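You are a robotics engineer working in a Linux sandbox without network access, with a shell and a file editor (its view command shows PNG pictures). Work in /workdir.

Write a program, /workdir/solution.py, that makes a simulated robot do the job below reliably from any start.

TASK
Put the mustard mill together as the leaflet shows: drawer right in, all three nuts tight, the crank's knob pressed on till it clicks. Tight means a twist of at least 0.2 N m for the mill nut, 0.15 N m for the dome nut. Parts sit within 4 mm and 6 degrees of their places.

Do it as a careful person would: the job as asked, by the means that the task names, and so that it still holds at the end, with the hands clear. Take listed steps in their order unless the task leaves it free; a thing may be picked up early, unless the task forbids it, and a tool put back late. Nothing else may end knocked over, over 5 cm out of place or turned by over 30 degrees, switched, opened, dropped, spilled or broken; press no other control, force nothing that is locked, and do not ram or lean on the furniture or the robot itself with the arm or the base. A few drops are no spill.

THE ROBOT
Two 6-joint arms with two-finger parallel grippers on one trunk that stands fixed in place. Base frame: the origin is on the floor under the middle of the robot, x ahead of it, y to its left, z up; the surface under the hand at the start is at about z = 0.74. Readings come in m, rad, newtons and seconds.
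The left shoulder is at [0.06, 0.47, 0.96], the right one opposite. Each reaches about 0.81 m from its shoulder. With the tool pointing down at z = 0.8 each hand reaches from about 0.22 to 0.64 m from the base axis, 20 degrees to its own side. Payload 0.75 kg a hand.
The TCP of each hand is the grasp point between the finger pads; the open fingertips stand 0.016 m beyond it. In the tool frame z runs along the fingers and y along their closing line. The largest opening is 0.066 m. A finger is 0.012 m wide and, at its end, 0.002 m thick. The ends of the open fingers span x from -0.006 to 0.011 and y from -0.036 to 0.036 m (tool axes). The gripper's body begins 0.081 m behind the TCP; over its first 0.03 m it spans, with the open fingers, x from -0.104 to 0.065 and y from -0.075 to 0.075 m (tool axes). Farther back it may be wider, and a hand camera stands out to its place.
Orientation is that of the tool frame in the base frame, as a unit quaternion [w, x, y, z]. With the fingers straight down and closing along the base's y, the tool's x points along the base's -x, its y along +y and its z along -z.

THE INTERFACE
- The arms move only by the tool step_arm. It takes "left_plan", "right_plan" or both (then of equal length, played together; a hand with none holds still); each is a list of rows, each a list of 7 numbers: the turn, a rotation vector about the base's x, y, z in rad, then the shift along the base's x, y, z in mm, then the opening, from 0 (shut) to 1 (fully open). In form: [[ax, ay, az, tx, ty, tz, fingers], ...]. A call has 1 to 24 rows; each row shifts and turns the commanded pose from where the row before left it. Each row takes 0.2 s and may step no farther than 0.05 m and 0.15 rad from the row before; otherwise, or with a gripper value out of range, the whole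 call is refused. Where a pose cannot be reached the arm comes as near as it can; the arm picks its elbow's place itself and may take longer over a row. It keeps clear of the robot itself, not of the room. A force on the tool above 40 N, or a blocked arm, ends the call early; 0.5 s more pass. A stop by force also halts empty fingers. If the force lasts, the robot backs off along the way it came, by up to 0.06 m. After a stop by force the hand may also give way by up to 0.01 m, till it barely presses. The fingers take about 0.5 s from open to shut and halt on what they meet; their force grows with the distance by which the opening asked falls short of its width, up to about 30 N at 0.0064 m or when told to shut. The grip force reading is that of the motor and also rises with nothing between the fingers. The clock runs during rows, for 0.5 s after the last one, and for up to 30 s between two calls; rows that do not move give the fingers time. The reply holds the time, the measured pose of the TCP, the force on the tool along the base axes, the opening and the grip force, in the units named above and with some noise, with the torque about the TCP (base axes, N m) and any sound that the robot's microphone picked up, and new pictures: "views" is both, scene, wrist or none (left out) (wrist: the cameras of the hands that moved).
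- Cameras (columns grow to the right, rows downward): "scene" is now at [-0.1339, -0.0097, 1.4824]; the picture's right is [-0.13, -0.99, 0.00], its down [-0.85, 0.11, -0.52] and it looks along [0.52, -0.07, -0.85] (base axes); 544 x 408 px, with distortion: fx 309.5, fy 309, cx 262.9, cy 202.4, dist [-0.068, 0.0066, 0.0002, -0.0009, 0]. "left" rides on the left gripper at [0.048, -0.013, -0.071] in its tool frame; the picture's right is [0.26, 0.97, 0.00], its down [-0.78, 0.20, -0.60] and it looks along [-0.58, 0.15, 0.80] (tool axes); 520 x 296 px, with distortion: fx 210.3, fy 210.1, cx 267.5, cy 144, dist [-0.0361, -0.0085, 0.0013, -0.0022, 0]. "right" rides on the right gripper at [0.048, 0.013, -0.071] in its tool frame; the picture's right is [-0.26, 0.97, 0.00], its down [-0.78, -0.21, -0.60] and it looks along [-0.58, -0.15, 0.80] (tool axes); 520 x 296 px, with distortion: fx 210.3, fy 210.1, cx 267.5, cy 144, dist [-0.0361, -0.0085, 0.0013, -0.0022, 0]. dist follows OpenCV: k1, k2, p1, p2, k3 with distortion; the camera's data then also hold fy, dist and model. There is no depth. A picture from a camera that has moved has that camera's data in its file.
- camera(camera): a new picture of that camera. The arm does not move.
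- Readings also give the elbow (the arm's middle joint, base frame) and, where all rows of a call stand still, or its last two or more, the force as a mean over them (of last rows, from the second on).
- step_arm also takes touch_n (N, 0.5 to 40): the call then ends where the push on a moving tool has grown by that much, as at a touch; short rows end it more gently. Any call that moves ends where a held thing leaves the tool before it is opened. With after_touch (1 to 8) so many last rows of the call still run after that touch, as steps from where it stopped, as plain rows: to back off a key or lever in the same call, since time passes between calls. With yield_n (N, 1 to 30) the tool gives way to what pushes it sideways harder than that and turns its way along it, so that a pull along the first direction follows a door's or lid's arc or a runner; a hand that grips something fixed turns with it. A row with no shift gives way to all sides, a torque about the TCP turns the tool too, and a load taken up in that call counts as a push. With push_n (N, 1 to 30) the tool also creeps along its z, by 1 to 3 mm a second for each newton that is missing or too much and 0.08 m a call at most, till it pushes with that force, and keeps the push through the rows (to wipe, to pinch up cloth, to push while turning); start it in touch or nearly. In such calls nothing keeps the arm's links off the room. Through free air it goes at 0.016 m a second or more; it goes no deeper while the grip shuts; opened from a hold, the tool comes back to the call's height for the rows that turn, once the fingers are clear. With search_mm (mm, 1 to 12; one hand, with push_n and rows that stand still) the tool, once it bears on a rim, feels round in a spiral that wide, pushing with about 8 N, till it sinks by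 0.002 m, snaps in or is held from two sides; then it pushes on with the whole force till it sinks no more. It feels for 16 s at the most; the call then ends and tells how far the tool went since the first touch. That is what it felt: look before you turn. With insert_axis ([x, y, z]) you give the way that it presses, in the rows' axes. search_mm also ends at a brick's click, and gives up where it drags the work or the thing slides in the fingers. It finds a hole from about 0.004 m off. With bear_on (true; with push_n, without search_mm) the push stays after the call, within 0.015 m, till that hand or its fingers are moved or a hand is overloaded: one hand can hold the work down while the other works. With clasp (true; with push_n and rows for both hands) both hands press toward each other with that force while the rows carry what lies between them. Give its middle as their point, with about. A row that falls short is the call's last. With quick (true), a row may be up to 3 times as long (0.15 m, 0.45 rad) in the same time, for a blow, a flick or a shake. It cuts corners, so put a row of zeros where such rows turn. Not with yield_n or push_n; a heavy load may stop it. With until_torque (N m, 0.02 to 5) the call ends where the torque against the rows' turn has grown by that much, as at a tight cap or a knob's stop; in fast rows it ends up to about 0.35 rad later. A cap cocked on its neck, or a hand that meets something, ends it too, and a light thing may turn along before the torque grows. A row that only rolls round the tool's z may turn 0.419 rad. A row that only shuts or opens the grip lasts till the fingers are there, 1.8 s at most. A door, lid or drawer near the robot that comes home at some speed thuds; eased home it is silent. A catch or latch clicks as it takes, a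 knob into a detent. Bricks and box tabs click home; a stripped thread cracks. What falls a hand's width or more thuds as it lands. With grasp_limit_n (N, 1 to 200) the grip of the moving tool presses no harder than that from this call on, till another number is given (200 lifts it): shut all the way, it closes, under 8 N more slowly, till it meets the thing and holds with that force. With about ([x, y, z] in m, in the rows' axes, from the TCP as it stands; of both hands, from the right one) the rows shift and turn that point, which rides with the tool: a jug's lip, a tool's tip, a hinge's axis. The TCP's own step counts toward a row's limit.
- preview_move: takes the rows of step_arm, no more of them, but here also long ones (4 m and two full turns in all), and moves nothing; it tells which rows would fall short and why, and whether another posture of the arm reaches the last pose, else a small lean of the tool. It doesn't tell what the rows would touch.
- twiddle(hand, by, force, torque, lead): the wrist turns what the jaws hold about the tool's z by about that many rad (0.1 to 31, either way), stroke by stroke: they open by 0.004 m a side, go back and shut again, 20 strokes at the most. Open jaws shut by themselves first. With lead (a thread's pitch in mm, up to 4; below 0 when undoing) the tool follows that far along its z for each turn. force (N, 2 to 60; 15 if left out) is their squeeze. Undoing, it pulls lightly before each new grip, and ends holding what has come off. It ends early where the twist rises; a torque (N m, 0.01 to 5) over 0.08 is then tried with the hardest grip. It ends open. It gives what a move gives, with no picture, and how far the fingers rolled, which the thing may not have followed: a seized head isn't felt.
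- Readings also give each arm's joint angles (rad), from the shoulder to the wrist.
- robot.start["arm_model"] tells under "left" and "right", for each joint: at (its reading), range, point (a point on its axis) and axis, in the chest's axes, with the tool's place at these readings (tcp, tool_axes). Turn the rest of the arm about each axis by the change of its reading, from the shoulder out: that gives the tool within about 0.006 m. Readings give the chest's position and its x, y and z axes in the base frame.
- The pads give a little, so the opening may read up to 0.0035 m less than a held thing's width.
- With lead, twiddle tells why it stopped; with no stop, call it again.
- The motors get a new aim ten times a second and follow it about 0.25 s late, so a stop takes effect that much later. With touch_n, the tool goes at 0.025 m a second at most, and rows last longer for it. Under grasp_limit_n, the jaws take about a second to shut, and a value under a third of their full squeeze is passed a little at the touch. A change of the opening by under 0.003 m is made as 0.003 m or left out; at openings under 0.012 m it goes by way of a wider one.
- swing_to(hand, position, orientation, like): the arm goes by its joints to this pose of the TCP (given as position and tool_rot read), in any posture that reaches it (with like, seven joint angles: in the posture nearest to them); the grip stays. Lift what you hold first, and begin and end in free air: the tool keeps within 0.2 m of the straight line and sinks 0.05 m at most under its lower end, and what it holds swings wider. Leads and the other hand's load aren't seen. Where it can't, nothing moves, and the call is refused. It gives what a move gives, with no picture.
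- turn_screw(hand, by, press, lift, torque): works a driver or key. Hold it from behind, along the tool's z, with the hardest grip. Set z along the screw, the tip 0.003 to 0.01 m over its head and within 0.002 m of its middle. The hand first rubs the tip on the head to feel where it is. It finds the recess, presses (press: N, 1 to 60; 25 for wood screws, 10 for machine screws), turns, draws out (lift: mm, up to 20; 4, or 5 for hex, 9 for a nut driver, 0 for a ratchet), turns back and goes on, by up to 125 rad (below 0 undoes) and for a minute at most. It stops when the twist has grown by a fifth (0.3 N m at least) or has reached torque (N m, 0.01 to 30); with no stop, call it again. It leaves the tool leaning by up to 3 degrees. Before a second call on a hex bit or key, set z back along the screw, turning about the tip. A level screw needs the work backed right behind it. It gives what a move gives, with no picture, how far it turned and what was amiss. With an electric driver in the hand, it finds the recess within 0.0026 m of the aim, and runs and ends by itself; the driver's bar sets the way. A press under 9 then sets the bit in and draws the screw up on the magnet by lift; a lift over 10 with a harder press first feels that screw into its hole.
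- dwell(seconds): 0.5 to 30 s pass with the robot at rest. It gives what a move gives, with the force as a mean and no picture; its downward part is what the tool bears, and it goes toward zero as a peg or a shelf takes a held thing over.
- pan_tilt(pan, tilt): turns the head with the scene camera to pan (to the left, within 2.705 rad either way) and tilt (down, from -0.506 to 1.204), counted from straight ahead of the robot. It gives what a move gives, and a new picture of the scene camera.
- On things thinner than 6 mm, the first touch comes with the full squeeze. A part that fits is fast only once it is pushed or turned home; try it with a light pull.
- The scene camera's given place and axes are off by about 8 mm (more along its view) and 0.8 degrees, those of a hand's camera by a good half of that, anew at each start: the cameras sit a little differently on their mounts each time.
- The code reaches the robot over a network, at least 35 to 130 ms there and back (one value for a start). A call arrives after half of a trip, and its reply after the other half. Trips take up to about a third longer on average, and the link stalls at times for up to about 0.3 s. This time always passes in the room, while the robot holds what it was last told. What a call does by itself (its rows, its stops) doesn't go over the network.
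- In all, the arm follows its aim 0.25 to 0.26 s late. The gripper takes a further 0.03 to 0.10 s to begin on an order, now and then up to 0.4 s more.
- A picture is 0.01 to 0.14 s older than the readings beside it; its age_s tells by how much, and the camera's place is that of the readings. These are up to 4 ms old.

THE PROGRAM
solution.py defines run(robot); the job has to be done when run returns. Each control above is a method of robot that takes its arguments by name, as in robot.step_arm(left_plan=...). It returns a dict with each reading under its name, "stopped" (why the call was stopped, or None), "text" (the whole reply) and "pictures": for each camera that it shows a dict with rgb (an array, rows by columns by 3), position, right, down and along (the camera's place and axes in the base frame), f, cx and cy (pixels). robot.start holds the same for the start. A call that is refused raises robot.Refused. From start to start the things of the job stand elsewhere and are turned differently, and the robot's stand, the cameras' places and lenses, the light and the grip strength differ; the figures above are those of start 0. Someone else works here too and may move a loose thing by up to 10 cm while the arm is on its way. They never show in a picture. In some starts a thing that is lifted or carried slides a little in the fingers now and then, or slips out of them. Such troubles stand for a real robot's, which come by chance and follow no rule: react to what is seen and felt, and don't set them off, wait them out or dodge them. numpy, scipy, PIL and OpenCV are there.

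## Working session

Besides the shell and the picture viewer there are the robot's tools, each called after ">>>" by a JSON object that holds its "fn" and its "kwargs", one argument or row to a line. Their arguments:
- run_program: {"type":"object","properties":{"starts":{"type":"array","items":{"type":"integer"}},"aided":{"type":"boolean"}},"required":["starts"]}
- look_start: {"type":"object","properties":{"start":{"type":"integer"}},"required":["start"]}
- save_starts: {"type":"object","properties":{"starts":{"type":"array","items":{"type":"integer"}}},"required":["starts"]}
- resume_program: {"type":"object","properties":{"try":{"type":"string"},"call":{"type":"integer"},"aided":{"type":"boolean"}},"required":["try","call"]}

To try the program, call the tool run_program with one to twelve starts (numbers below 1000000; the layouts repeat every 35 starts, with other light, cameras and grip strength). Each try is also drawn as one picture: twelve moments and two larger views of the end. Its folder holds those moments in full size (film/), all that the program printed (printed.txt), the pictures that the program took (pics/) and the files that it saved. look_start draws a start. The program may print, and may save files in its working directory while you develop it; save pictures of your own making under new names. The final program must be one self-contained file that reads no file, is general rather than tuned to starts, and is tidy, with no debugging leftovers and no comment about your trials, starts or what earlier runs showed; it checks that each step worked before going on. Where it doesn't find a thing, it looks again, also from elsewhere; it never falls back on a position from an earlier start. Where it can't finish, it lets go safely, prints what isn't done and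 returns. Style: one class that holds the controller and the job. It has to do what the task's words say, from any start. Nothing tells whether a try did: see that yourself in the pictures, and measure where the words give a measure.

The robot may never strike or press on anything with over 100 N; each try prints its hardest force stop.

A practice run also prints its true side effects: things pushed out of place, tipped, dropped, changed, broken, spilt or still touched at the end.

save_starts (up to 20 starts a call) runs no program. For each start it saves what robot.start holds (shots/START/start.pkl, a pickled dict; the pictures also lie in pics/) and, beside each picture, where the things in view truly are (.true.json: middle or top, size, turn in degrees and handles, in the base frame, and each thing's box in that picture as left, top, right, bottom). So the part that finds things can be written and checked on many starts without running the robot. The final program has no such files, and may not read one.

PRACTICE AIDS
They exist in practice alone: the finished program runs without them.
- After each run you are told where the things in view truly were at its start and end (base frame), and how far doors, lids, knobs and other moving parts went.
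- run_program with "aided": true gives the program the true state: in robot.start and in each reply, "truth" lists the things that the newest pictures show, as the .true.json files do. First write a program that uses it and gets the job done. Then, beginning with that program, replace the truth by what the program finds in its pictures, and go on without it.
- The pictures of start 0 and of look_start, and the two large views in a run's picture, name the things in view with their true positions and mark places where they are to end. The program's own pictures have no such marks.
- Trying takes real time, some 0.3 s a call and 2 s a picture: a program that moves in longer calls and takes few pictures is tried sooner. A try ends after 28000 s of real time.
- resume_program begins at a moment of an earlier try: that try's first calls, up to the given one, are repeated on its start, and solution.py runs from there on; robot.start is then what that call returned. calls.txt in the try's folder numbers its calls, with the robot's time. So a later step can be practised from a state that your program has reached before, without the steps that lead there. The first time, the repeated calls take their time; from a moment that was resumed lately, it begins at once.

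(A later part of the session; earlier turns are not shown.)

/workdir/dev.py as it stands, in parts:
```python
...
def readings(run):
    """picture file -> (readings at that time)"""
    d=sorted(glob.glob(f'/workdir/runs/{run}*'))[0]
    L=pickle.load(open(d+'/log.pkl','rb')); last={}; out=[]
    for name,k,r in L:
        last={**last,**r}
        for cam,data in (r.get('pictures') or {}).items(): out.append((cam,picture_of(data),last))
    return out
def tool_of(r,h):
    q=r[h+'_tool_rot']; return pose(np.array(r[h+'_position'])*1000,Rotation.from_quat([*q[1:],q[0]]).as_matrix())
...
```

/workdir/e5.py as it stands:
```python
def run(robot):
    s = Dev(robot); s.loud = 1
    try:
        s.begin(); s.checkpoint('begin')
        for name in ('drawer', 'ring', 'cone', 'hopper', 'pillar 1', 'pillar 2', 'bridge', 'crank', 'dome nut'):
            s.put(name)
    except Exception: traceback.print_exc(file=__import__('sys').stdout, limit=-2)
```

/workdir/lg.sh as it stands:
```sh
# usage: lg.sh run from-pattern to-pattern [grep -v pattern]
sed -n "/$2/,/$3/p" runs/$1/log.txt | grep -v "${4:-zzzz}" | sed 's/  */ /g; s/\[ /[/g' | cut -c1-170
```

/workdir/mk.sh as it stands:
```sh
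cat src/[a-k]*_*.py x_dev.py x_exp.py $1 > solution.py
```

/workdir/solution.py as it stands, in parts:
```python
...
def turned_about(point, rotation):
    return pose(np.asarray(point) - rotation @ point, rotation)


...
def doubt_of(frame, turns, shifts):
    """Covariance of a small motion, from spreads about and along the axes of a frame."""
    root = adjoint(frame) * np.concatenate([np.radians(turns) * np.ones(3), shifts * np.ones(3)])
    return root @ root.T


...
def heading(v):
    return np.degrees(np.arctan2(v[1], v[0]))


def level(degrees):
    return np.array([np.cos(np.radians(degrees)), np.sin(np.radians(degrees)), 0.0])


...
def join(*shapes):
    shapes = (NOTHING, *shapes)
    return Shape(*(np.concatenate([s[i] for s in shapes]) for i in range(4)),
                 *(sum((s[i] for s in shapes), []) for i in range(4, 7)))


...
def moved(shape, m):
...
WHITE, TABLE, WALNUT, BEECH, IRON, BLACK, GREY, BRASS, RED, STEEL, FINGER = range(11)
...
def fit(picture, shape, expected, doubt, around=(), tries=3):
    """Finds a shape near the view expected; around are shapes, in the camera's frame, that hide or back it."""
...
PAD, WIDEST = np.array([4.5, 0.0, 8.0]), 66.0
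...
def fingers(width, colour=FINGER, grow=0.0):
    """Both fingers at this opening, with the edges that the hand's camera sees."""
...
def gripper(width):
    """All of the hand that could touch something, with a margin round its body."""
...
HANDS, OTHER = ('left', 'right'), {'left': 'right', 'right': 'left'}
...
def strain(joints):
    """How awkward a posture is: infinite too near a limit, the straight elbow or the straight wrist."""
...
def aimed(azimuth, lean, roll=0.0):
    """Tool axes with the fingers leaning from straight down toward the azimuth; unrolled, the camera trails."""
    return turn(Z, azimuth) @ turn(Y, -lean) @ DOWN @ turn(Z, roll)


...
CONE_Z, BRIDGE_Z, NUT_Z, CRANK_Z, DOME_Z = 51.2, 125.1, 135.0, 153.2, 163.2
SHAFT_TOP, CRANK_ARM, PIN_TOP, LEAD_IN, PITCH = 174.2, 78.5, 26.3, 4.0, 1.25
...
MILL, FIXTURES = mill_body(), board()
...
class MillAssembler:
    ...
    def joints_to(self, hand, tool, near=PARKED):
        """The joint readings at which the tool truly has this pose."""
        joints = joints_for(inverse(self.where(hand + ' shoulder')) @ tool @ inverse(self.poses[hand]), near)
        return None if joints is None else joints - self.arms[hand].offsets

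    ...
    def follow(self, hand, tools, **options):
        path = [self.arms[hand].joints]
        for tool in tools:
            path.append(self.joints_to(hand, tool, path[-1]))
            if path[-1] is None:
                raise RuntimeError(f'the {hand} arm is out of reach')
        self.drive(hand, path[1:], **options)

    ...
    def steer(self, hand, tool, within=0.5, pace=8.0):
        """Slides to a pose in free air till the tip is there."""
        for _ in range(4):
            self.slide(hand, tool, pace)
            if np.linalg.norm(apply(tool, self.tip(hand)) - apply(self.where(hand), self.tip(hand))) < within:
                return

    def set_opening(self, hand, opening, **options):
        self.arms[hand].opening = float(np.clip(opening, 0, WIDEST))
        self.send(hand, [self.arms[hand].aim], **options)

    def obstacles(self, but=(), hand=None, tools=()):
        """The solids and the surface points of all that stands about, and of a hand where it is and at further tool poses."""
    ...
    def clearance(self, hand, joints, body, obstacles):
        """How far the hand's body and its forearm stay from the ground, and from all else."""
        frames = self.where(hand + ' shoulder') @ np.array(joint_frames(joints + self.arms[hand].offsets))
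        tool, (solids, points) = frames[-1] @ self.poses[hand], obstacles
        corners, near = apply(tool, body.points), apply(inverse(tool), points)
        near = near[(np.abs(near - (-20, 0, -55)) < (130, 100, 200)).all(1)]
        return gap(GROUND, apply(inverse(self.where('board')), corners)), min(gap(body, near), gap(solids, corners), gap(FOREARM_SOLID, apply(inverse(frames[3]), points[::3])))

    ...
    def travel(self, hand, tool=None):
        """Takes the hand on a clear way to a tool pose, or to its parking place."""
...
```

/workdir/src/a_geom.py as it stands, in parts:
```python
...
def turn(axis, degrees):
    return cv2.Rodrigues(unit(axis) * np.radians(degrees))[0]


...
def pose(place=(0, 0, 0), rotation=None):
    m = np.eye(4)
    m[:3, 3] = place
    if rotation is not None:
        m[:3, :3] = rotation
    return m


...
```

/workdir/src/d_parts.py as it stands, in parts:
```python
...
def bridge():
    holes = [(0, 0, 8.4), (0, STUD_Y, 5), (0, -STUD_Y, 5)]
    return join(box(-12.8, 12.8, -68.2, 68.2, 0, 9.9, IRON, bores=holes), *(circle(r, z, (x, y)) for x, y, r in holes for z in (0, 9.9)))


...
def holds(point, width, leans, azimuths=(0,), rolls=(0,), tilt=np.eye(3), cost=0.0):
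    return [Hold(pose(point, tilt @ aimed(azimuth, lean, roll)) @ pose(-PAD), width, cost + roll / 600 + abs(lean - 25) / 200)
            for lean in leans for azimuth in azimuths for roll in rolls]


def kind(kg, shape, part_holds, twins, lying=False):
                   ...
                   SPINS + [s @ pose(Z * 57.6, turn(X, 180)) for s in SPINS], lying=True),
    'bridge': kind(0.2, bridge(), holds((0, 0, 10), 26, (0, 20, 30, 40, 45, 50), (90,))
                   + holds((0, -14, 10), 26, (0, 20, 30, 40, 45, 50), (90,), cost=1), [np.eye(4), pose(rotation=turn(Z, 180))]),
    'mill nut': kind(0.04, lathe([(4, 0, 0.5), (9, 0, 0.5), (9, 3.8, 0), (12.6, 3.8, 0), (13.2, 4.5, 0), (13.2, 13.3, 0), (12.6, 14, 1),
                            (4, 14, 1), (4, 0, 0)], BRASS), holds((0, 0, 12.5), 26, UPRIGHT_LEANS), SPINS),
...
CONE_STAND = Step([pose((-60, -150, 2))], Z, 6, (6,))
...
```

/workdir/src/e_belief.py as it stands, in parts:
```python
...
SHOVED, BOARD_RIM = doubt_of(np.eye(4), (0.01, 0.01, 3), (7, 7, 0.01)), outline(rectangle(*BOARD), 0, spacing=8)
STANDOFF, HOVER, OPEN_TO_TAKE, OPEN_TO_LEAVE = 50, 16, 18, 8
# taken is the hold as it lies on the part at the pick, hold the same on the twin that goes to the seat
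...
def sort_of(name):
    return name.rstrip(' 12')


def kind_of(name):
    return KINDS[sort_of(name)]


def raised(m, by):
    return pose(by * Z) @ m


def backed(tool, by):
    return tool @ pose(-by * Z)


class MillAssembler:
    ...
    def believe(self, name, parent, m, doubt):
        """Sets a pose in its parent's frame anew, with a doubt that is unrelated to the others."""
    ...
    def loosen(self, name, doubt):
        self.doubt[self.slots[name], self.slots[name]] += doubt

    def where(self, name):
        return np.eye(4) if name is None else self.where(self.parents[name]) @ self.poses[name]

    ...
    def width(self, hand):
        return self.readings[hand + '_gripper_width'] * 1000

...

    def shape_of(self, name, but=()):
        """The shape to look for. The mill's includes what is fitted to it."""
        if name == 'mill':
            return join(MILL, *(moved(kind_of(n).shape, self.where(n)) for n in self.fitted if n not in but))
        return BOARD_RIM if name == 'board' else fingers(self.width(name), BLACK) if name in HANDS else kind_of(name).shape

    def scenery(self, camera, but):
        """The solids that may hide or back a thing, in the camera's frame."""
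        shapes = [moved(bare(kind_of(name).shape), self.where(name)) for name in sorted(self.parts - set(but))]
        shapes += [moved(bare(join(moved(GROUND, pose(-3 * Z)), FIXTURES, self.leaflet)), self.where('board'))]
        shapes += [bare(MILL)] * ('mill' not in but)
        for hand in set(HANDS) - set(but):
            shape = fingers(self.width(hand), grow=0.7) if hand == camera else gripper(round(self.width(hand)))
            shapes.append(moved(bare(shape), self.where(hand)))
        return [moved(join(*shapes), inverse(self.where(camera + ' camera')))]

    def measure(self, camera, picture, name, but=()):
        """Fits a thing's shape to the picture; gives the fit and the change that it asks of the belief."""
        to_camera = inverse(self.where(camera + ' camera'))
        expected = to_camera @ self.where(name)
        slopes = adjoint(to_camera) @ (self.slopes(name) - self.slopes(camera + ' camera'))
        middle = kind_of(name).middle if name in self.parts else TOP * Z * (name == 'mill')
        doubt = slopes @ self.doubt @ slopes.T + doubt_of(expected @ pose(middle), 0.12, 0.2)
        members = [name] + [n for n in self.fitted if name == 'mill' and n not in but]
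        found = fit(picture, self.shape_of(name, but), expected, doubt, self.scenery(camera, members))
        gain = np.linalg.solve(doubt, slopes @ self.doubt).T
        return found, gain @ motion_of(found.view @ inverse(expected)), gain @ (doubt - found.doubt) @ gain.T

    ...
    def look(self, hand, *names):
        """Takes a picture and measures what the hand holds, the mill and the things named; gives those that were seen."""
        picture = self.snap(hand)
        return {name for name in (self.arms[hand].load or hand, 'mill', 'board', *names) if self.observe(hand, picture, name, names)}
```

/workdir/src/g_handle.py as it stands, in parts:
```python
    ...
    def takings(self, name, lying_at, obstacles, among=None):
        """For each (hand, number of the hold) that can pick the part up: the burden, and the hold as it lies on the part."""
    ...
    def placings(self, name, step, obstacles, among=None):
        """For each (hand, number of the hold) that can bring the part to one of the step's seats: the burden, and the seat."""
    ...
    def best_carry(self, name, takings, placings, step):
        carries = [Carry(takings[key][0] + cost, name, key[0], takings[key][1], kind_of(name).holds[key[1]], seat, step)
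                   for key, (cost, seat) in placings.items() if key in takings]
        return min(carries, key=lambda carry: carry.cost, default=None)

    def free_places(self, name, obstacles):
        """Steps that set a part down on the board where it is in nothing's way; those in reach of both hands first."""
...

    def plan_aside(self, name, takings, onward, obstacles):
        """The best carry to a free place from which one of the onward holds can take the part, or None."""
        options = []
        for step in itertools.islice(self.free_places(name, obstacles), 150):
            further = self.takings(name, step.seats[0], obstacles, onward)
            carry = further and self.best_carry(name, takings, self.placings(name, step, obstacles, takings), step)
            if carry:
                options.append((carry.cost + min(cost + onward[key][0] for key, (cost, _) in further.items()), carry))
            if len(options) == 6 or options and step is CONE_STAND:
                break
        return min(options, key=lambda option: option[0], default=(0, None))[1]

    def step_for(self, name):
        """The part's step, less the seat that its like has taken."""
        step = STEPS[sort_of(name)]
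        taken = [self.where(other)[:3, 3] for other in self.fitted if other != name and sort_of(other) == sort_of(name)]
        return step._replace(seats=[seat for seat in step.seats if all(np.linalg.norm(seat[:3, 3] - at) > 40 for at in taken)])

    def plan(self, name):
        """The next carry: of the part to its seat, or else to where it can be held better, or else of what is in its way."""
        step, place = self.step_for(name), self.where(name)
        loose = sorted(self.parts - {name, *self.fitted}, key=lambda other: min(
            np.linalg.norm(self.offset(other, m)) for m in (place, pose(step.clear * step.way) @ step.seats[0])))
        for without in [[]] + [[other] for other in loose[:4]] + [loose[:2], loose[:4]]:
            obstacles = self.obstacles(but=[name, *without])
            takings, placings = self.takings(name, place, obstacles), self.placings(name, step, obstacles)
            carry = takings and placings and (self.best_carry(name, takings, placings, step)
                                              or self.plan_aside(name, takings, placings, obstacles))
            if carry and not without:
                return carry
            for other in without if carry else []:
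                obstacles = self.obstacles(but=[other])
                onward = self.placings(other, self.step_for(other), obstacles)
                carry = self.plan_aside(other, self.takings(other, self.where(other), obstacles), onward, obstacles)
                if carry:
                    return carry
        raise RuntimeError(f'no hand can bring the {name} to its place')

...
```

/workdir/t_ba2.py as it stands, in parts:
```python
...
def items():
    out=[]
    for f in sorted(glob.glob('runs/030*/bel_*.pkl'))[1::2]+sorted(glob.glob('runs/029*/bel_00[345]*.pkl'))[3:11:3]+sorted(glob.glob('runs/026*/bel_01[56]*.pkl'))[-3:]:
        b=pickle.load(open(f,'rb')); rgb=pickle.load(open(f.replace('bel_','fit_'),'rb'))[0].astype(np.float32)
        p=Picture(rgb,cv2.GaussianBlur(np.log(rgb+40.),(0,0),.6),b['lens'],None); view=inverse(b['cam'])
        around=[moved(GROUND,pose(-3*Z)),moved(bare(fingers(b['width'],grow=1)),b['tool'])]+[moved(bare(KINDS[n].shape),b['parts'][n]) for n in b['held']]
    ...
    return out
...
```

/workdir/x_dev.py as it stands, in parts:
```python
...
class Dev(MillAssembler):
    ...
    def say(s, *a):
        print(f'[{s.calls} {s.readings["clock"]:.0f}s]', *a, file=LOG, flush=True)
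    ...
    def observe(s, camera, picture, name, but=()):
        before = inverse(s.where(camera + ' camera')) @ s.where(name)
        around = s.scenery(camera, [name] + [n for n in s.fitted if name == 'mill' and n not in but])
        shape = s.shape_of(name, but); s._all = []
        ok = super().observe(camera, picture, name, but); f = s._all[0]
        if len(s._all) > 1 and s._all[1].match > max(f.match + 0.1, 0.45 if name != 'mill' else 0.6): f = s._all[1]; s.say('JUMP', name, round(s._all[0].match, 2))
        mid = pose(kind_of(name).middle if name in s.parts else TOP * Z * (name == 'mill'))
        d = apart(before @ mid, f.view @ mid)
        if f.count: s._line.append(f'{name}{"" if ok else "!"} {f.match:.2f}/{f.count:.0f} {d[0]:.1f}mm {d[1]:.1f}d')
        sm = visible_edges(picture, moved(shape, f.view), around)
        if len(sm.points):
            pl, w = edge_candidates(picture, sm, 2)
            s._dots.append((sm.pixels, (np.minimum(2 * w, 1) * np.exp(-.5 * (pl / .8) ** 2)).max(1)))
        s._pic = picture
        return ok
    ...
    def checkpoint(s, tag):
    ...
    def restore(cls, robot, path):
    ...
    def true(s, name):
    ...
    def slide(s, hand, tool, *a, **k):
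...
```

```bash
cd /workdir && python - <<'EOF'
import re
p='src/d_parts.py'; s=open(p).read()
old=s[s.index("    'bridge': kind("):s.index("    'mill nut': kind(")]
new="""    'bridge': kind(0.2, bridge(), holds((0, 0, 11), 26, (0, 20, 30, 40, 45, 50), (90,)) + holds((0, -14, 11), 26, (40, 50), (90,), cost=3),
                   [np.eye(4), pose(rotation=turn(Z, 180))]),
"""
s=s.replace(old,new); open(p,'w').write(s)
p='src/g_handle.py'; s=open(p).read()
old=s[s.index("    def plan_aside("):s.index("    def step_for(")]
new='''    def plan_aside(self, name, takings, onward, obstacles):
        """The best carry to a free place from which one of the onward holds can take the part, with the cost of both; or None."""
        options = []
        for step in itertools.islice(self.free_places(name, obstacles), 150):
            further = self.takings(name, step.seats[0], obstacles, onward)
            carry = further and self.best_carry(name, takings, self.placings(name, step, obstacles, takings), step)
            if carry:
                options.append(carry._replace(cost=carry.cost + min(cost + onward[key][0] for key, (cost, _) in further.items())))
            if len(options) == 6 or options and step is CONE_STAND:
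                break
        return cheapest(options)

'''
s=s.replace(old,new)
s=s.replace("""        return min(carries, key=lambda carry: carry.cost, default=None)
""","""        return cheapest(carries)
""")
s=s.replace("""            carry = takings and placings and (self.best_carry(name, takings, placings, step)
                                              or self.plan_aside(name, takings, placings, obstacles))
""","""            carry = self.best_carry(name, takings, placings, step)
            if takings and placings and (not carry or carry.cost > 7):
                carry = cheapest([carry, self.plan_aside(name, takings, placings, obstacles)])
""")
open(p,'w').write(s)
p='src/e_belief.py'; s=open(p).read()
s=s.replace('''def raised(m, by):''','''def cheapest(carries):
    return min(filter(None, carries), key=lambda carry: carry.cost, default=None)


def raised(m, by):''')
open(p,'w').write(s)
EOF
sh mk.sh e5.py; (python t_plan.py 4 8 32 26 > /tmp/a.txt &  python t_plan.py 0 2 16 20 > /tmp/b.txt; wait); cat /tmp/a.txt /tmp/b.txt
```

```text
4 [560. -17.] co:r2/15>(-60,-150) dr:l3/40 ri:r4/50 co:r1/45 ho:l2/39 pi:r3/45 pi:r4/25>(-195,60) pi:l4/50 br:l11/0>(-195,120) br:r8/50 mi:r3/35 mi:r5/45 cr:l6/45 do:r4/45 kn:r2/90 6s
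8 [560. -17.] dr:l3/40 ri:r4/50 co:r1/45 ho:l1/39 pi:r3/45 pi:r5/35>(-195,60) pi:l4/50 br:l11/0>(-195,120) br:r8/50 mi:r4/35 mi:r5/45 cr:l6/45 do:r4/45 kn:r2/90 5s
32 [460. -17.] dr:l5/0 ri:r4/40 co:r1/25 ho:l1/29 pi:r2/45 pi:r2/15>(-195,0) pi:l2/35 br:l2/40 mi:r3/15 mi:r3/35 cr:l6/35 do:r3/25 kn:r2/90 8s
26 [560. -67.] dr:l2/0>(-188,106) dr:r1/20 ri:r4/40 co:r1/35 ho:l1/25>(-165,60) ho:r1/29 pi:r3/45 pi:r5/25>(-195,90) pi:l4/60 br:l9/0>(-195,150) br:r6/50 mi:r3/25 mi:r4/45 crank:NONE do:r4/45 kn:r3/90 6s
0 [510. -67.] co:r1/0>(-60,-150) dr:r1/20 ri:r3/40 co:r1/25 ho:l2/39 pi:r2/25 pi:r8/60>(-195,60) pi:l3/45 br:l8/50 mi:r3/15 mi:r3/35 cr:l8/45 do:r3/25 kn:r2/90 7s
2 [ 510. -117.] dr:r1/20 ri:r3/40 co:r0/25 ho:r2/39 pi:r2/25 pi:r5/25>(-195,120) pi:l4/50 br:l8/0>(-195,150) br:r5/20 mi:r3/15 mi:r3/25 cr:l9/0>(-195,112) cr:r6/15 do:r3/15 kn:r2/90 7s
16 [ 510. -167.] dr:l2/0>(-192,180) dr:r1/20 ri:r3/40 co:r0/15 ho:l1/25>(-135,150) ho:r1/29 pi:r2/25 pi:r5/35>(-195,180) pi:l5/60 br:l8/0>(-195,180) br:r5/0 mi:r2/0 mi:r3/15 cr:l12/0>(-195,142) cr:r4/0 do:r3/15 kn:r2/90 9s
20 [ 410. -167.] ri:r5/25>(-135,-150) dr:r3/0 ri:r4/40 co:r0/0 ho:r1/29 pi:r2/0 pi:r2/0 br:r3/40 mi:r2/0 mi:r2/0 cr:r5/45 do:r2/0 kn:r3/90 9s
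```

>>> {"fn": "run_program", "kwargs": {
  "starts": [4,8],
  "aided": true
}}

```text
start 4: the program ran to its end; ended at 621 s after 398 calls; force stops 0; side effects: none; picture: runs/031_start4/film.png
truly, at the start (base frame, m): mill drawer middle [0.414, 0.133, 0.766], turned -90.0 degrees; grinding ring middle [0.376, -0.18, 0.761], turned -64.0 degrees; grinding cone middle [0.371, -0.066, 0.809], turned -7.0 degrees; brass hopper middle [0.599, 0.148, 0.773], turned -94.0 degrees; black pillar middle [0.616, -0.249, 0.777], turned -176.0 degrees; black pillar middle [0.6, -0.172, 0.777], turned -165.0 degrees; mill bridge middle [0.51, 0.273, 0.76], turned -90.0 degrees; red crank middle [0.36, 0.263, 0.761], turned -117.0 degrees; mill nut middle [0.51, -0.252, 0.755], turned -90.0 degrees; mill nut middle [0.542, -0.369, 0.755], turned -83.0 degrees; dome nut middle [0.459, -0.244, 0.757], turned -10.0 degrees; crank knob middle [0.373, -0.282, 0.761], turned -84.0 degrees; mill work board middle [0.49, -0.017, 0.752], turned -90.0 degrees; mill body middle [0.532, -0.017, 0.821], turned -90.0 degrees
truly, at the end (base frame, m): mill drawer middle [0.536, -0.016, 0.778], turned -90.0 degrees; grinding ring middle [0.56, -0.018, 0.82], turned -76.0 degrees; grinding cone middle [0.56, -0.017, 0.86], turned -91.0 degrees; brass hopper middle [0.561, -0.019, 0.84], turned -75.0 degrees; black pillar middle [0.56, -0.071, 0.844], turned -171.0 degrees; black pillar middle [0.56, 0.037, 0.844], turned -75.0 degrees; mill bridge middle [0.559, -0.016, 0.878], turned -90.0 degrees; red crank middle [0.526, 0.004, 0.909], turned 149.0 degrees; mill nut middle [0.51, -0.252, 0.755], turned -90.0 degrees; mill nut middle [0.542, -0.369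, 0.755], turned -83.0 degrees; dome nut middle [0.56, -0.017, 0.927], turned 75.0 degrees; crank knob middle [0.373, -0.283, 0.761], turned -84.0 degrees; mill body middle [0.532, -0.017, 0.821], turned -90.0 degrees; mill work board middle [0.49, -0.017, 0.752], turned -90.0 degrees; mustard mill leaflet middle [0.802, -0.038, 0.873], turned -88.0 degrees
begin 16; <6><6>drawer 85; <7>ring 114; <6>cone 150; <6>hopper 182; <7>pillar1 214; <6>pillar2 266; <14><7>bridge 335; <6>crank 368; <6>domenut 398;

start 8: the program ran to its end; ended at 582 s after 372 calls; force stops 0; side effects: none; picture: runs/031_start8/film.png
truly, at the start (base frame, m): mill drawer middle [0.414, 0.133, 0.766], turned -90.0 degrees; grinding ring middle [0.374, -0.082, 0.761], turned 99.0 degrees; grinding cone middle [0.441, -0.307, 0.809], turned -81.0 degrees; brass hopper middle [0.594, 0.197, 0.773], turned 169.0 degrees; black pillar middle [0.597, -0.29, 0.777], turned -102.0 degrees; black pillar middle [0.617, -0.135, 0.777], turned -1.0 degrees; mill bridge middle [0.51, 0.273, 0.76], turned -90.0 degrees; red crank middle [0.411, 0.315, 0.766], turned -33.0 degrees; mill nut middle [0.486, -0.137, 0.755], turned -36.0 degrees; mill nut middle [0.498, -0.297, 0.755], turned 147.0 degrees; dome nut middle [0.378, -0.266, 0.757], turned 154.0 degrees; crank knob middle [0.47, -0.364, 0.761], turned 60.0 degrees; mill work board middle [0.49, -0.017, 0.752], turned -90.0 degrees; mill body middle [0.532, -0.017, 0.821], turned -90.0 degrees
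truly, at the end (base frame, m): mill drawer middle [0.536, -0.018, 0.778], turned -90.0 degrees; grinding ring middle [0.56, -0.016, 0.82], turned 74.0 degrees; grinding cone middle [0.56, -0.017, 0.86], turned -49.0 degrees; brass hopper middle [0.559, -0.016, 0.84], turned 106.0 degrees; black pillar middle [0.56, -0.071, 0.844], turned -90.0 degrees; black pillar middle [0.56, 0.037, 0.844], turned 15.0 degrees; mill bridge middle [0.56, -0.017, 0.878], turned -90.0 degrees; red crank middle [0.534, 0.013, 0.909], turned 131.0 degrees; mill nut middle [0.486, -0.137, 0.755], turned -36.0 degrees; mill nut middle [0.498, -0.297, 0.755], turned 147.0 degrees; dome nut middle [0.56, -0.017, 0.927], turned 164.0 degrees; crank knob middle [0.471, -0.363, 0.761], turned 60.0 degrees; mill body middle [0.532, -0.017, 0.821], turned -90.0 degrees; mill work board middle [0.49, -0.017, 0.752], turned -90.0 degrees; mustard mill leaflet middle [0.773, 0.056, 0.873], turned -86.0 degrees
begin 16; <6>drawer 41; <7>ring 80; <6>cone 113; <7>hopper 148; <6>pillar1 181; <6>pillar2 238; <7><6>bridge 280; <9>crank 340; <6>domenut 372;
```

View /workdir/runs/031_start4/film.png

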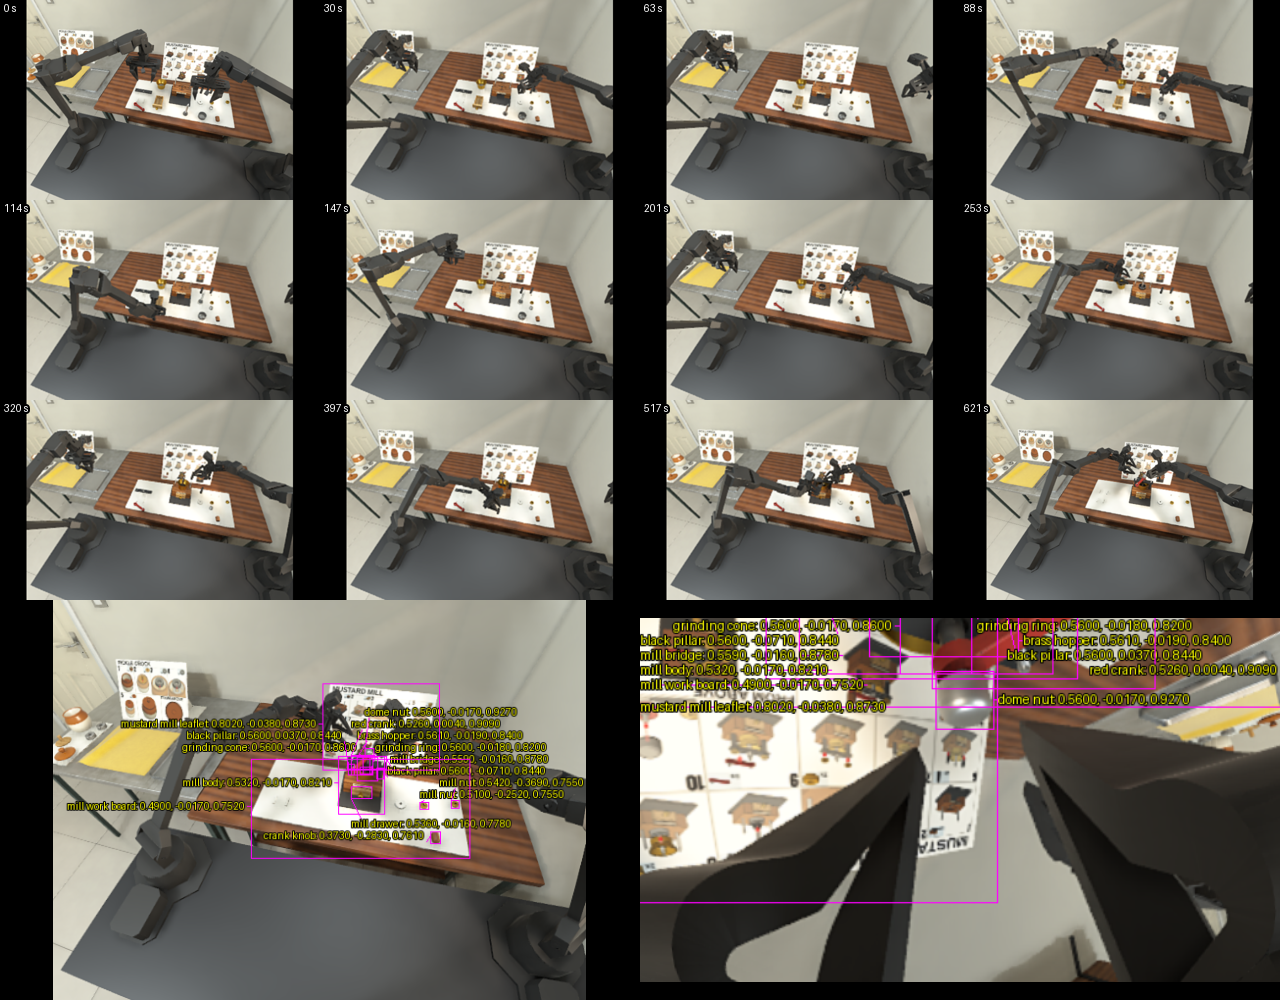

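```bash
cd /workdir && sh lg.sh 031_start4 'CHECKPOINT pillar2' 'CHECKPOINT domenut' '   at' | head -90
```

```text
[266 423s] CHECKPOINT pillar2 call 266 shots 73 cpu 29
[266 423s] PLAN bridge left [-195. 90. 0.] cost 11.1 pick az -160 lean 0 place az 0 lean 0 0.3s
[269 432s] look l left 0.96/148 0.2mm 0.1d; mill 0.69/185 1.9mm 0.3d; bridge 0.80/219 4.3mm 2.4d
[272 435s] look l left 0.96/148 0.2mm 0.1d; mill 0.73/77 1.6mm 0.2d; bridge 0.77/250 0.5mm 0.5d
[278 441s] look l bridge 0.87/227 1.2mm 1.1d; mill 0.68/65 1.0mm 0.1d
[278 441s] width 25.6 in hand [0.9 -1.3 0.1 -1.5 -0.1 1.2]
[280 445s] look l bridge 0.85/227 0.2mm 0.3d; mill 0.79/85 2.8mm 0.8d
[282 448s] in hand [1.1 -1.2 0.1 -1.4 -0.1 1.1]
[285 451s] look l left 0.91/147 0.1mm 0.1d; mill 0.76/92 1.0mm 0.3d; board 0.89/14 0.5mm 0.4d; bridge 0.89/229 1.1mm 1.2d
[285 451s] ASIDE bridge: true [-196. 95. 5.] yaw -90.0 tilt 0 | believed [-195.2 95.8 6.4] tilt 2.1 yaw -180
[285 451s] PLAN bridge right [0. 0. 125.1] cost 8.3 pick az 91 lean 52 place az 90 lean 50 0.6s
[290 466s] look r right 0.97/148 0.0mm 0.1d; mill 0.86/76 1.2mm 0.4d; bridge 0.77/130 3.2mm 1.8d
[293 468s] look r right 0.96/148 0.0mm 0.1d; mill 0.83/41 0.6mm 0.3d; bridge 0.80/146 0.6mm 0.5d
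[299 474s] look r bridge 0.76/130 0.5mm 0.4d; mill 0.86/26 0.3mm 0.1d
[299 474s] width 25.6 in hand [0.3 0.3 -0.2 -0.9 -0. 0.4]
[302 486s] POST True left az -30 lean 75 back 88
[303 486s] look l left 0.91/128 0.1mm 0.1d; mill 0.63/278 3.7mm 0.3d; bridge 0.84/155 1.4mm 1.4d
[304 486s] look r bridge 0.79/131 0.3mm 0.1d; board! 0.96/10 0.6mm 0.2d
[309 491s] look r bridge 0.77/131 0.6mm 0.2d; board! 0.96/10 0.7mm 0.2d
[311 493s] look l left 0.91/100 0.1mm 0.1d; mill 0.66/249 0.9mm 0.1d; bridge 0.73/182 0.5mm 1.8d
[317 502s] look r bridge 0.76/130 0.9mm 0.2d; board! 0.91/9 1.4mm 0.5d
[319 503s] look l left 0.90/98 0.1mm 0.1d; mill 0.65/263 0.5mm 0.2d; bridge 0.84/180 1.3mm 0.3d
[322 507s] PASSED bridge 28 calls 14
[323 507s] look r bridge 0.77/118 0.2mm 0.1d; mill 0.58/70 0.9mm 0.4d
[325 508s] look l left 0.92/102 0.1mm 0.1d; mill 0.65/233 0.3mm 0.3d; bridge 0.93/189 0.7mm 0.9d
[329 516s] PASSED bridge 21 calls 7
[331 518s] in hand [1.6 0.3 -1.8 -0.9 0.1 0.8]
[334 522s] look r right 0.96/135 0.2mm 0.1d; mill 0.72/187 2.5mm 1.5d; bridge 0.89/95 2.2mm 1.4d
[335 522s] look l left 0.92/96 0.1mm 0.1d; mill 0.70/219 1.3mm 0.4d; bridge 0.74/214 1.0mm 0.1d
[335 522s] bridge: true [-1. 1. 130.] yaw -90.0 tilt 0 | believed [0.4 -0.4 130.4] tilt 0.7 yaw -1
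[335 522s] CHECKPOINT bridge call 335 shots 91 cpu 35
[335 522s] PLAN crank left [0. 0. 153.2] cost 5.0 pick az 63 lean 45 place az -40 lean 45 0.1s
[339 537s] look l left 0.94/147 0.1mm 0.0d; board! 0.84/8 1.0mm 0.1d; crank 0.79/184 2.1mm 0.7d
[341 539s] look l left 0.94/147 0.2mm 0.1d; board! 0.98/6 0.7mm 0.0d; crank 0.67/196 0.8mm 0.8d
[348 545s] look l crank 0.77/142 1.5mm 0.7d
[348 545s] width 13.4 in hand [-0.6 0.5 -0.8 -0.2 0. -1.1]
[352 559s] POST True right az 90 lean 60 back 90
[353 559s] look r right 0.93/119 0.0mm 0.1d; mill 0.72/164 2.6mm 0.8d; crank 0.89/99 1.3mm 0.5d
[354 559s] look l crank 0.74/144 0.4mm 0.4d; mill 0.76/110 1.9mm 0.7d; board! 0.96/8 0.4mm 0.2d
[357 562s] look l crank 0.75/144 0.3mm 0.3d; mill 0.67/177 1.0mm 0.5d; board! 0.85/10 0.5mm 0.3d
[359 563s] look r right 0.95/99 0.0mm 0.1d; mill 0.72/147 0.3mm 0.2d; crank 0.77/111 0.6mm 0.3d
[362 566s] PASSED crank 9 calls 6
[364 568s] in hand [0. 0.8 -0.8 0.1 -0.2 -1.2]
[367 571s] look l left 0.93/141 0.1mm 0.1d; mill 0.63/324 0.7mm 0.3d; board 0.96/12 0.5mm 0.2d; crank! 0.37/183 2.0mm 1.0d
[368 571s] look r right 0.96/113 0.0mm 0.1d; mill 0.75/121 0.7mm 0.2d; crank 0.47/159 0.7mm 3.0d
[368 571s] crank: true [-34. 21. 161.] yaw 149.0 tilt 9 | believed [-30.6 24.2 166.6] tilt 2.9 yaw 141
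[368 571s] CHECKPOINT crank call 368 shots 100 cpu 37
[368 571s] PLAN dome nut right [0. 0. 170.2] cost 3.7 pick az -41 lean 45 place az 45 lean 45 0.4s
[373 590s] look r right 0.95/148 0.1mm 0.1d; dome nut 0.94/50 1.6mm 0.2d
[375 592s] look r right 0.95/148 0.1mm 0.0d; dome nut 0.84/58 0.7mm 0.9d
[381 597s] look r dome nut 0.78/46 1.2mm 0.6d
[381 597s] width 25.4 in hand [0.3 -0.8 -0.2 0.4 0. -0. ]
[385 610s] POST True left az -90 lean 60 back 90
[386 610s] look l left 0.96/118 0.1mm 0.0d; mill 0.51/210 1.5mm 0.5d; dome nut 0.79/17 1.5mm 0.1d
[387 610s] look r dome nut 0.88/45 0.2mm 0.4d; mill 0.45/175 1.1mm 0.5d; board! 0.96/9 0.4mm 0.2d
[388 610s] look r dome nut 0.90/45 0.1mm 0.3d; mill 0.47/177 0.2mm 0.6d; board! 0.86/9 0.7mm 0.3d
[390 612s] look l left 0.96/105 0.1mm 0.0d; mill 0.52/205 0.4mm 0.2d; dome nut 0.88/20 0.3mm 0.1d
[393 616s] PASSED dome nut 4 calls 6
[394 617s] in hand [0.1 -1.7 0.3 0.2 -0.1 0.3]
[397 621s] look r right 0.95/127 0.1mm 0.1d; mill! 0.43/267 1.1mm 0.6d; board! 0.97/9 0.8mm 0.2d; dome nut 0.82/49 1.0mm 0.8d
[398 621s] look l left 0.96/126 0.1mm 0.0d; mill 0.53/186 0.4mm 0.1d; dome nut 0.78/37 1.2mm 0.3d
[398 621s] dome nut: true [0. 0. 179.] yaw 75.0 tilt 0 | believed [0.8 -0.1 180. ] tilt 1.0 yaw 45
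[398 621s] CHECKPOINT domenut call 398 shots 109 cpu 40
```

```bash
cd /workdir && python - <<'EOF'
p='src/e_belief.py'; s=open(p).read()
old=s[s.index("    def shape_of("):s.index("    def scenery(")]
new='''    def members(self, name, but):
        """The parts that are looked for as one with a thing: with the mill, those that sit still on it."""
        return [part for part in self.fitted if name == 'mill' and sort_of(part) not in TURNING and part not in but]

    def shape_of(self, name, but=()):
        if name == 'mill':
            return join(MILL, *(moved(kind_of(part).shape, self.where(part)) for part in self.members(name, but)))
        return BOARD_RIM if name == 'board' else fingers(self.width(name), BLACK) if name in HANDS else kind_of(name).shape

'''
s=s.replace(old,new)
s=s.replace("""        members = [name] + [n for n in self.fitted if name == 'mill' and n not in but]
        found = fit(picture, self.shape_of(name, but), expected, doubt, self.scenery(camera, members))
""","""        found = fit(picture, self.shape_of(name, but), expected, doubt, self.scenery(camera, [name, *self.members(name, but)]))
""")
s=s.replace("STANDOFF, HOVER,","TURNING = ('mill nut', 'crank', 'dome nut', 'knob')\nSTANDOFF, HOVER,")
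open(p,'w').write(s)
p='x_dev.py'; s=open(p).read()
s=s.replace("[name] + [n for n in s.fitted if name == 'mill' and n not in but]","[name, *s.members(name, but)]")
open(p,'w').write(s)
EOF
cat > src/h_screw.py <<'EOF'

    # ------------------------------------------------------------ screwing and pressing

    def twist(self, hand, name):
        """The torque reading against a clockwise turn of the nut, in N m."""
        lever = (self.where(hand)[:3, 3] - self.where(name)[:3, 3]) / 1000
        return (self.readings[hand + '_ft_torque'] + np.cross(lever, self.readings[hand + '_force']))[2]

    def longest_arc(self, hand, tool_of, azimuths, opening, obstacles):
        """The longest run of the azimuths, up to half a turn, through which the hand can go at ease."""
        run, best, last = [], [], None
        for azimuth in azimuths:
            joints = self.joints_to(hand, tool_of(azimuth))
            if strain(joints) > 3 or min(self.clearance(hand, joints, gripper(opening), obstacles)) < 2:
                run = []
            else:
                run = run[-30:] * bool(run and np.abs(joints - last).max() < 0.4) + [(azimuth, strain(joints))]
            best, last = max(best, run, key=lambda arc: len(arc) - sum(cost for _, cost in arc) / 20), joints
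        return [azimuth for azimuth, _ in best]

    def tighten(self, name, seat_z, hands, marks):
        """Runs a nut down its thread stroke by stroke, and goes on till two grips in a row have met a firm twist."""
        opening = 36

        def tool(azimuth, lean, z=None):
            x, y, now = self.where(name)[:3, 3]
            return pose((x, y, 12.5 + (now if z is None else z)), aimed(azimuth, lean)) @ pose(-PAD)

        arcs = [(self.longest_arc(hand, lambda azimuth: tool(azimuth, lean, seat_z + 1), range(180, -361, -5), opening,
                                  self.obstacles([name], OTHER[hand] if len(hands) == 1 else None)), hand, lean)
                for hand in hands for lean in (0, 15, 25, 30, 35, 40, 45, 50)]
        arc, hand, lean = max(arcs, key=lambda option: len(option[0]))
        self.say('arcs', [(h[0], l, a[0], a[-1]) for a, h, l in arcs if a], 'chosen', hand, lean)
        if len(arc) < 7:
            raise RuntimeError(f'no hand can turn the {name}')
        if len(hands) > 1:
            self.travel(OTHER[hand])
        self.arms[hand].opening = opening
        self.travel(hand, backed(tool(arc[0], lean), 30))
        self.look(hand, name, *marks)
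        usual, firm = [], 0
        for stroke in range(int(3600 / (arc[0] - arc[-1]))):
            self.steer(hand, tool(arc[0], lean), 1.5)
            if name not in self.look(hand, name, *marks):
                self.say('NUT NOT SEEN')
            self.steer(hand, tool(arc[0], lean), 0.8)
            self.set_opening(hand, 0)
            top, twists = self.where(name)[2, 3], []
            legs = np.array_split(arc[1:], len(arc) // 2 if top - seat_z < 1.8 else 1)
            for leg in legs:
                self.follow(hand, [tool(azimuth, lean, top - (1.5 if stroke < 3 else 0.5)) for azimuth in leg], free=False)
                twists.append(self.twist(hand, name))
                met = len(legs) > 1 and len(usual) > 3 and max(twists[:-1], default=0) > np.median(usual) + 0.14
                if met:
                    break
            self.say('STROKE', stroke, f'gap {top - seat_z:.2f}', (np.array(twists) * 100).round().astype(int), f'w {self.width(hand):.1f}', np.array(self.readings[hand + '_force']))
            usual += twists * (not met)
            firm = firm + 1 if met else 0
            self.set_opening(hand, opening)
            self.poses[name][2, 3] = max(top - PITCH * (arc[0] - leg[-1]) / 360, seat_z)
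            self.loosen(name, doubt_of(np.eye(4), 0, (0.03, 0.03, 0.25)))
            self.look(hand, name, *marks)
            self.say(self.true(name), self.true(marks[0]).split('|')[0] if marks else '')
            if firm == 2:
                self.slide(hand, backed(self.where(hand), STANDOFF), free=False)
                return
            self.follow(hand, [tool(azimuth, lean) for azimuth in arc[::-1] if azimuth > leg[-1]])
        raise RuntimeError(f'the {name} does not get tight')

    def crank_heading(self):
        return heading(self.where('crank')[:3, 0])

    def crank_tool(self, azimuth, lean):
        """The tool's pose astride the crank's end when that points to the azimuth."""
        return pose(CRANK_ARM * level(azimuth) + (CRANK_Z - 2) * Z, aimed(azimuth + 180, lean)) @ pose(-PAD)

    def straddle_crank(self, hand, lean):
        """Puts the open fingers on both sides of the crank's end."""
        self.arms[hand].opening = 40
        self.travel(hand, backed(self.crank_tool(self.crank_heading(), lean), STANDOFF))
        for back in (25, 0):
            self.loosen('crank', CRANK_PLAY)
            if 'crank' not in self.look(hand, 'crank'):
                raise RuntimeError('the crank is not where it was')
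            self.steer(hand, backed(self.crank_tool(self.crank_heading(), lean), back), 1.0)
        self.set_opening(hand, 25)
EOF
python - <<'EOF'
p='/workdir/src/e_belief.py'; s=open(p).read()
s=s.replace("TURNING = (","CRANK_PLAY = doubt_of(pose(5 * Z), (1, 3, 4), 0.05)\nTURNING = (")
open(p,'w').write(s)
EOF
cat > e6.py <<'EOF'
def run(robot):
    s = Dev.restore(robot, '/workdir/runs/031_start4/ck_domenut.pkl'); s.loud = 1
    try:
        s.believe('crank', 'mill', pose(CRANK_Z * Z, turn(Z, s.crank_heading())) @ turned_about((7, 0, 0), turn(Y, 9)), 4 * CRANK_PLAY + doubt_of(np.eye(4), 0, 0.3))
        s.look('right', 'crank'); s.look('left', 'crank'); s.say(s.true('crank'))
        s.believe('dome nut', 'mill', pose(s.where('dome nut')[2, 3] * Z), doubt_of(np.eye(4), 0.1, (0.3, 0.3, 0.7)))
        s.travel('right'); s.straddle_crank('left', 55); s.say(s.true('crank')); s.checkpoint('straddle')
        s.tighten('dome nut', DOME_Z, ['right'], ['crank']); s.checkpoint('tight')
    except Exception: traceback.print_exc(file=__import__('sys').stdout, limit=-2)
EOF
sh mk.sh e6.py && python -c "exec(open('solution.py').read())"
```

```text
(no output)
```

>>> {"fn": "resume_program", "kwargs": {
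  "try": "031_start4",
  "call": 398,
  "aided": true
}}

```text
start 4: the program ran to its end; ended at 1253 s after 591 calls; force stops 0; side effects: mill crank is still touched; picture: runs/032_start4/film.png
truly, at the start (base frame, m): mill drawer middle [0.414, 0.133, 0.766], turned -90.0 degrees; grinding ring middle [0.376, -0.18, 0.761], turned -64.0 degrees; grinding cone middle [0.371, -0.066, 0.809], turned -7.0 degrees; brass hopper middle [0.599, 0.148, 0.773], turned -94.0 degrees; black pillar middle [0.616, -0.249, 0.777], turned -176.0 degrees; black pillar middle [0.6, -0.172, 0.777], turned -165.0 degrees; mill bridge middle [0.51, 0.273, 0.76], turned -90.0 degrees; red crank middle [0.36, 0.263, 0.761], turned -117.0 degrees; mill nut middle [0.51, -0.252, 0.755], turned -90.0 degrees; mill nut middle [0.542, -0.369, 0.755], turned -83.0 degrees; dome nut middle [0.459, -0.244, 0.757], turned -10.0 degrees; crank knob middle [0.373, -0.282, 0.761], turned -84.0 degrees; mill work board middle [0.49, -0.017, 0.752], turned -90.0 degrees; mill body middle [0.532, -0.017, 0.821], turned -90.0 degrees
truly, at the end (base frame, m): mill drawer middle [0.536, -0.016, 0.778], turned -90.0 degrees; grinding ring middle [0.56, -0.018, 0.82], turned -76.0 degrees; grinding cone middle [0.56, -0.017, 0.86], turned -107.0 degrees; brass hopper middle [0.561, -0.019, 0.84], turned -75.0 degrees; black pillar middle [0.56, -0.071, 0.844], turned -171.0 degrees; black pillar middle [0.56, 0.037, 0.844], turned -75.0 degrees; mill bridge middle [0.56, -0.017, 0.878], turned -90.0 degrees; red crank middle [0.529, 0.005, 0.914], turned 145.0 degrees; mill nut middle [0.51, -0.252, 0.755], turned -90.0 degrees; mill nut middle [0.542, -0.369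, 0.755], turned -83.0 degrees; dome nut middle [0.56, -0.017, 0.921], turned 43.0 degrees; crank knob middle [0.373, -0.284, 0.761], turned -84.0 degrees; mill body middle [0.532, -0.017, 0.821], turned -90.0 degrees; mill work board middle [0.49, -0.017, 0.752], turned -90.0 degrees; mustard mill leaflet middle [0.802, -0.038, 0.873], turned -88.0 degrees
straddle 15; tight 591;
```

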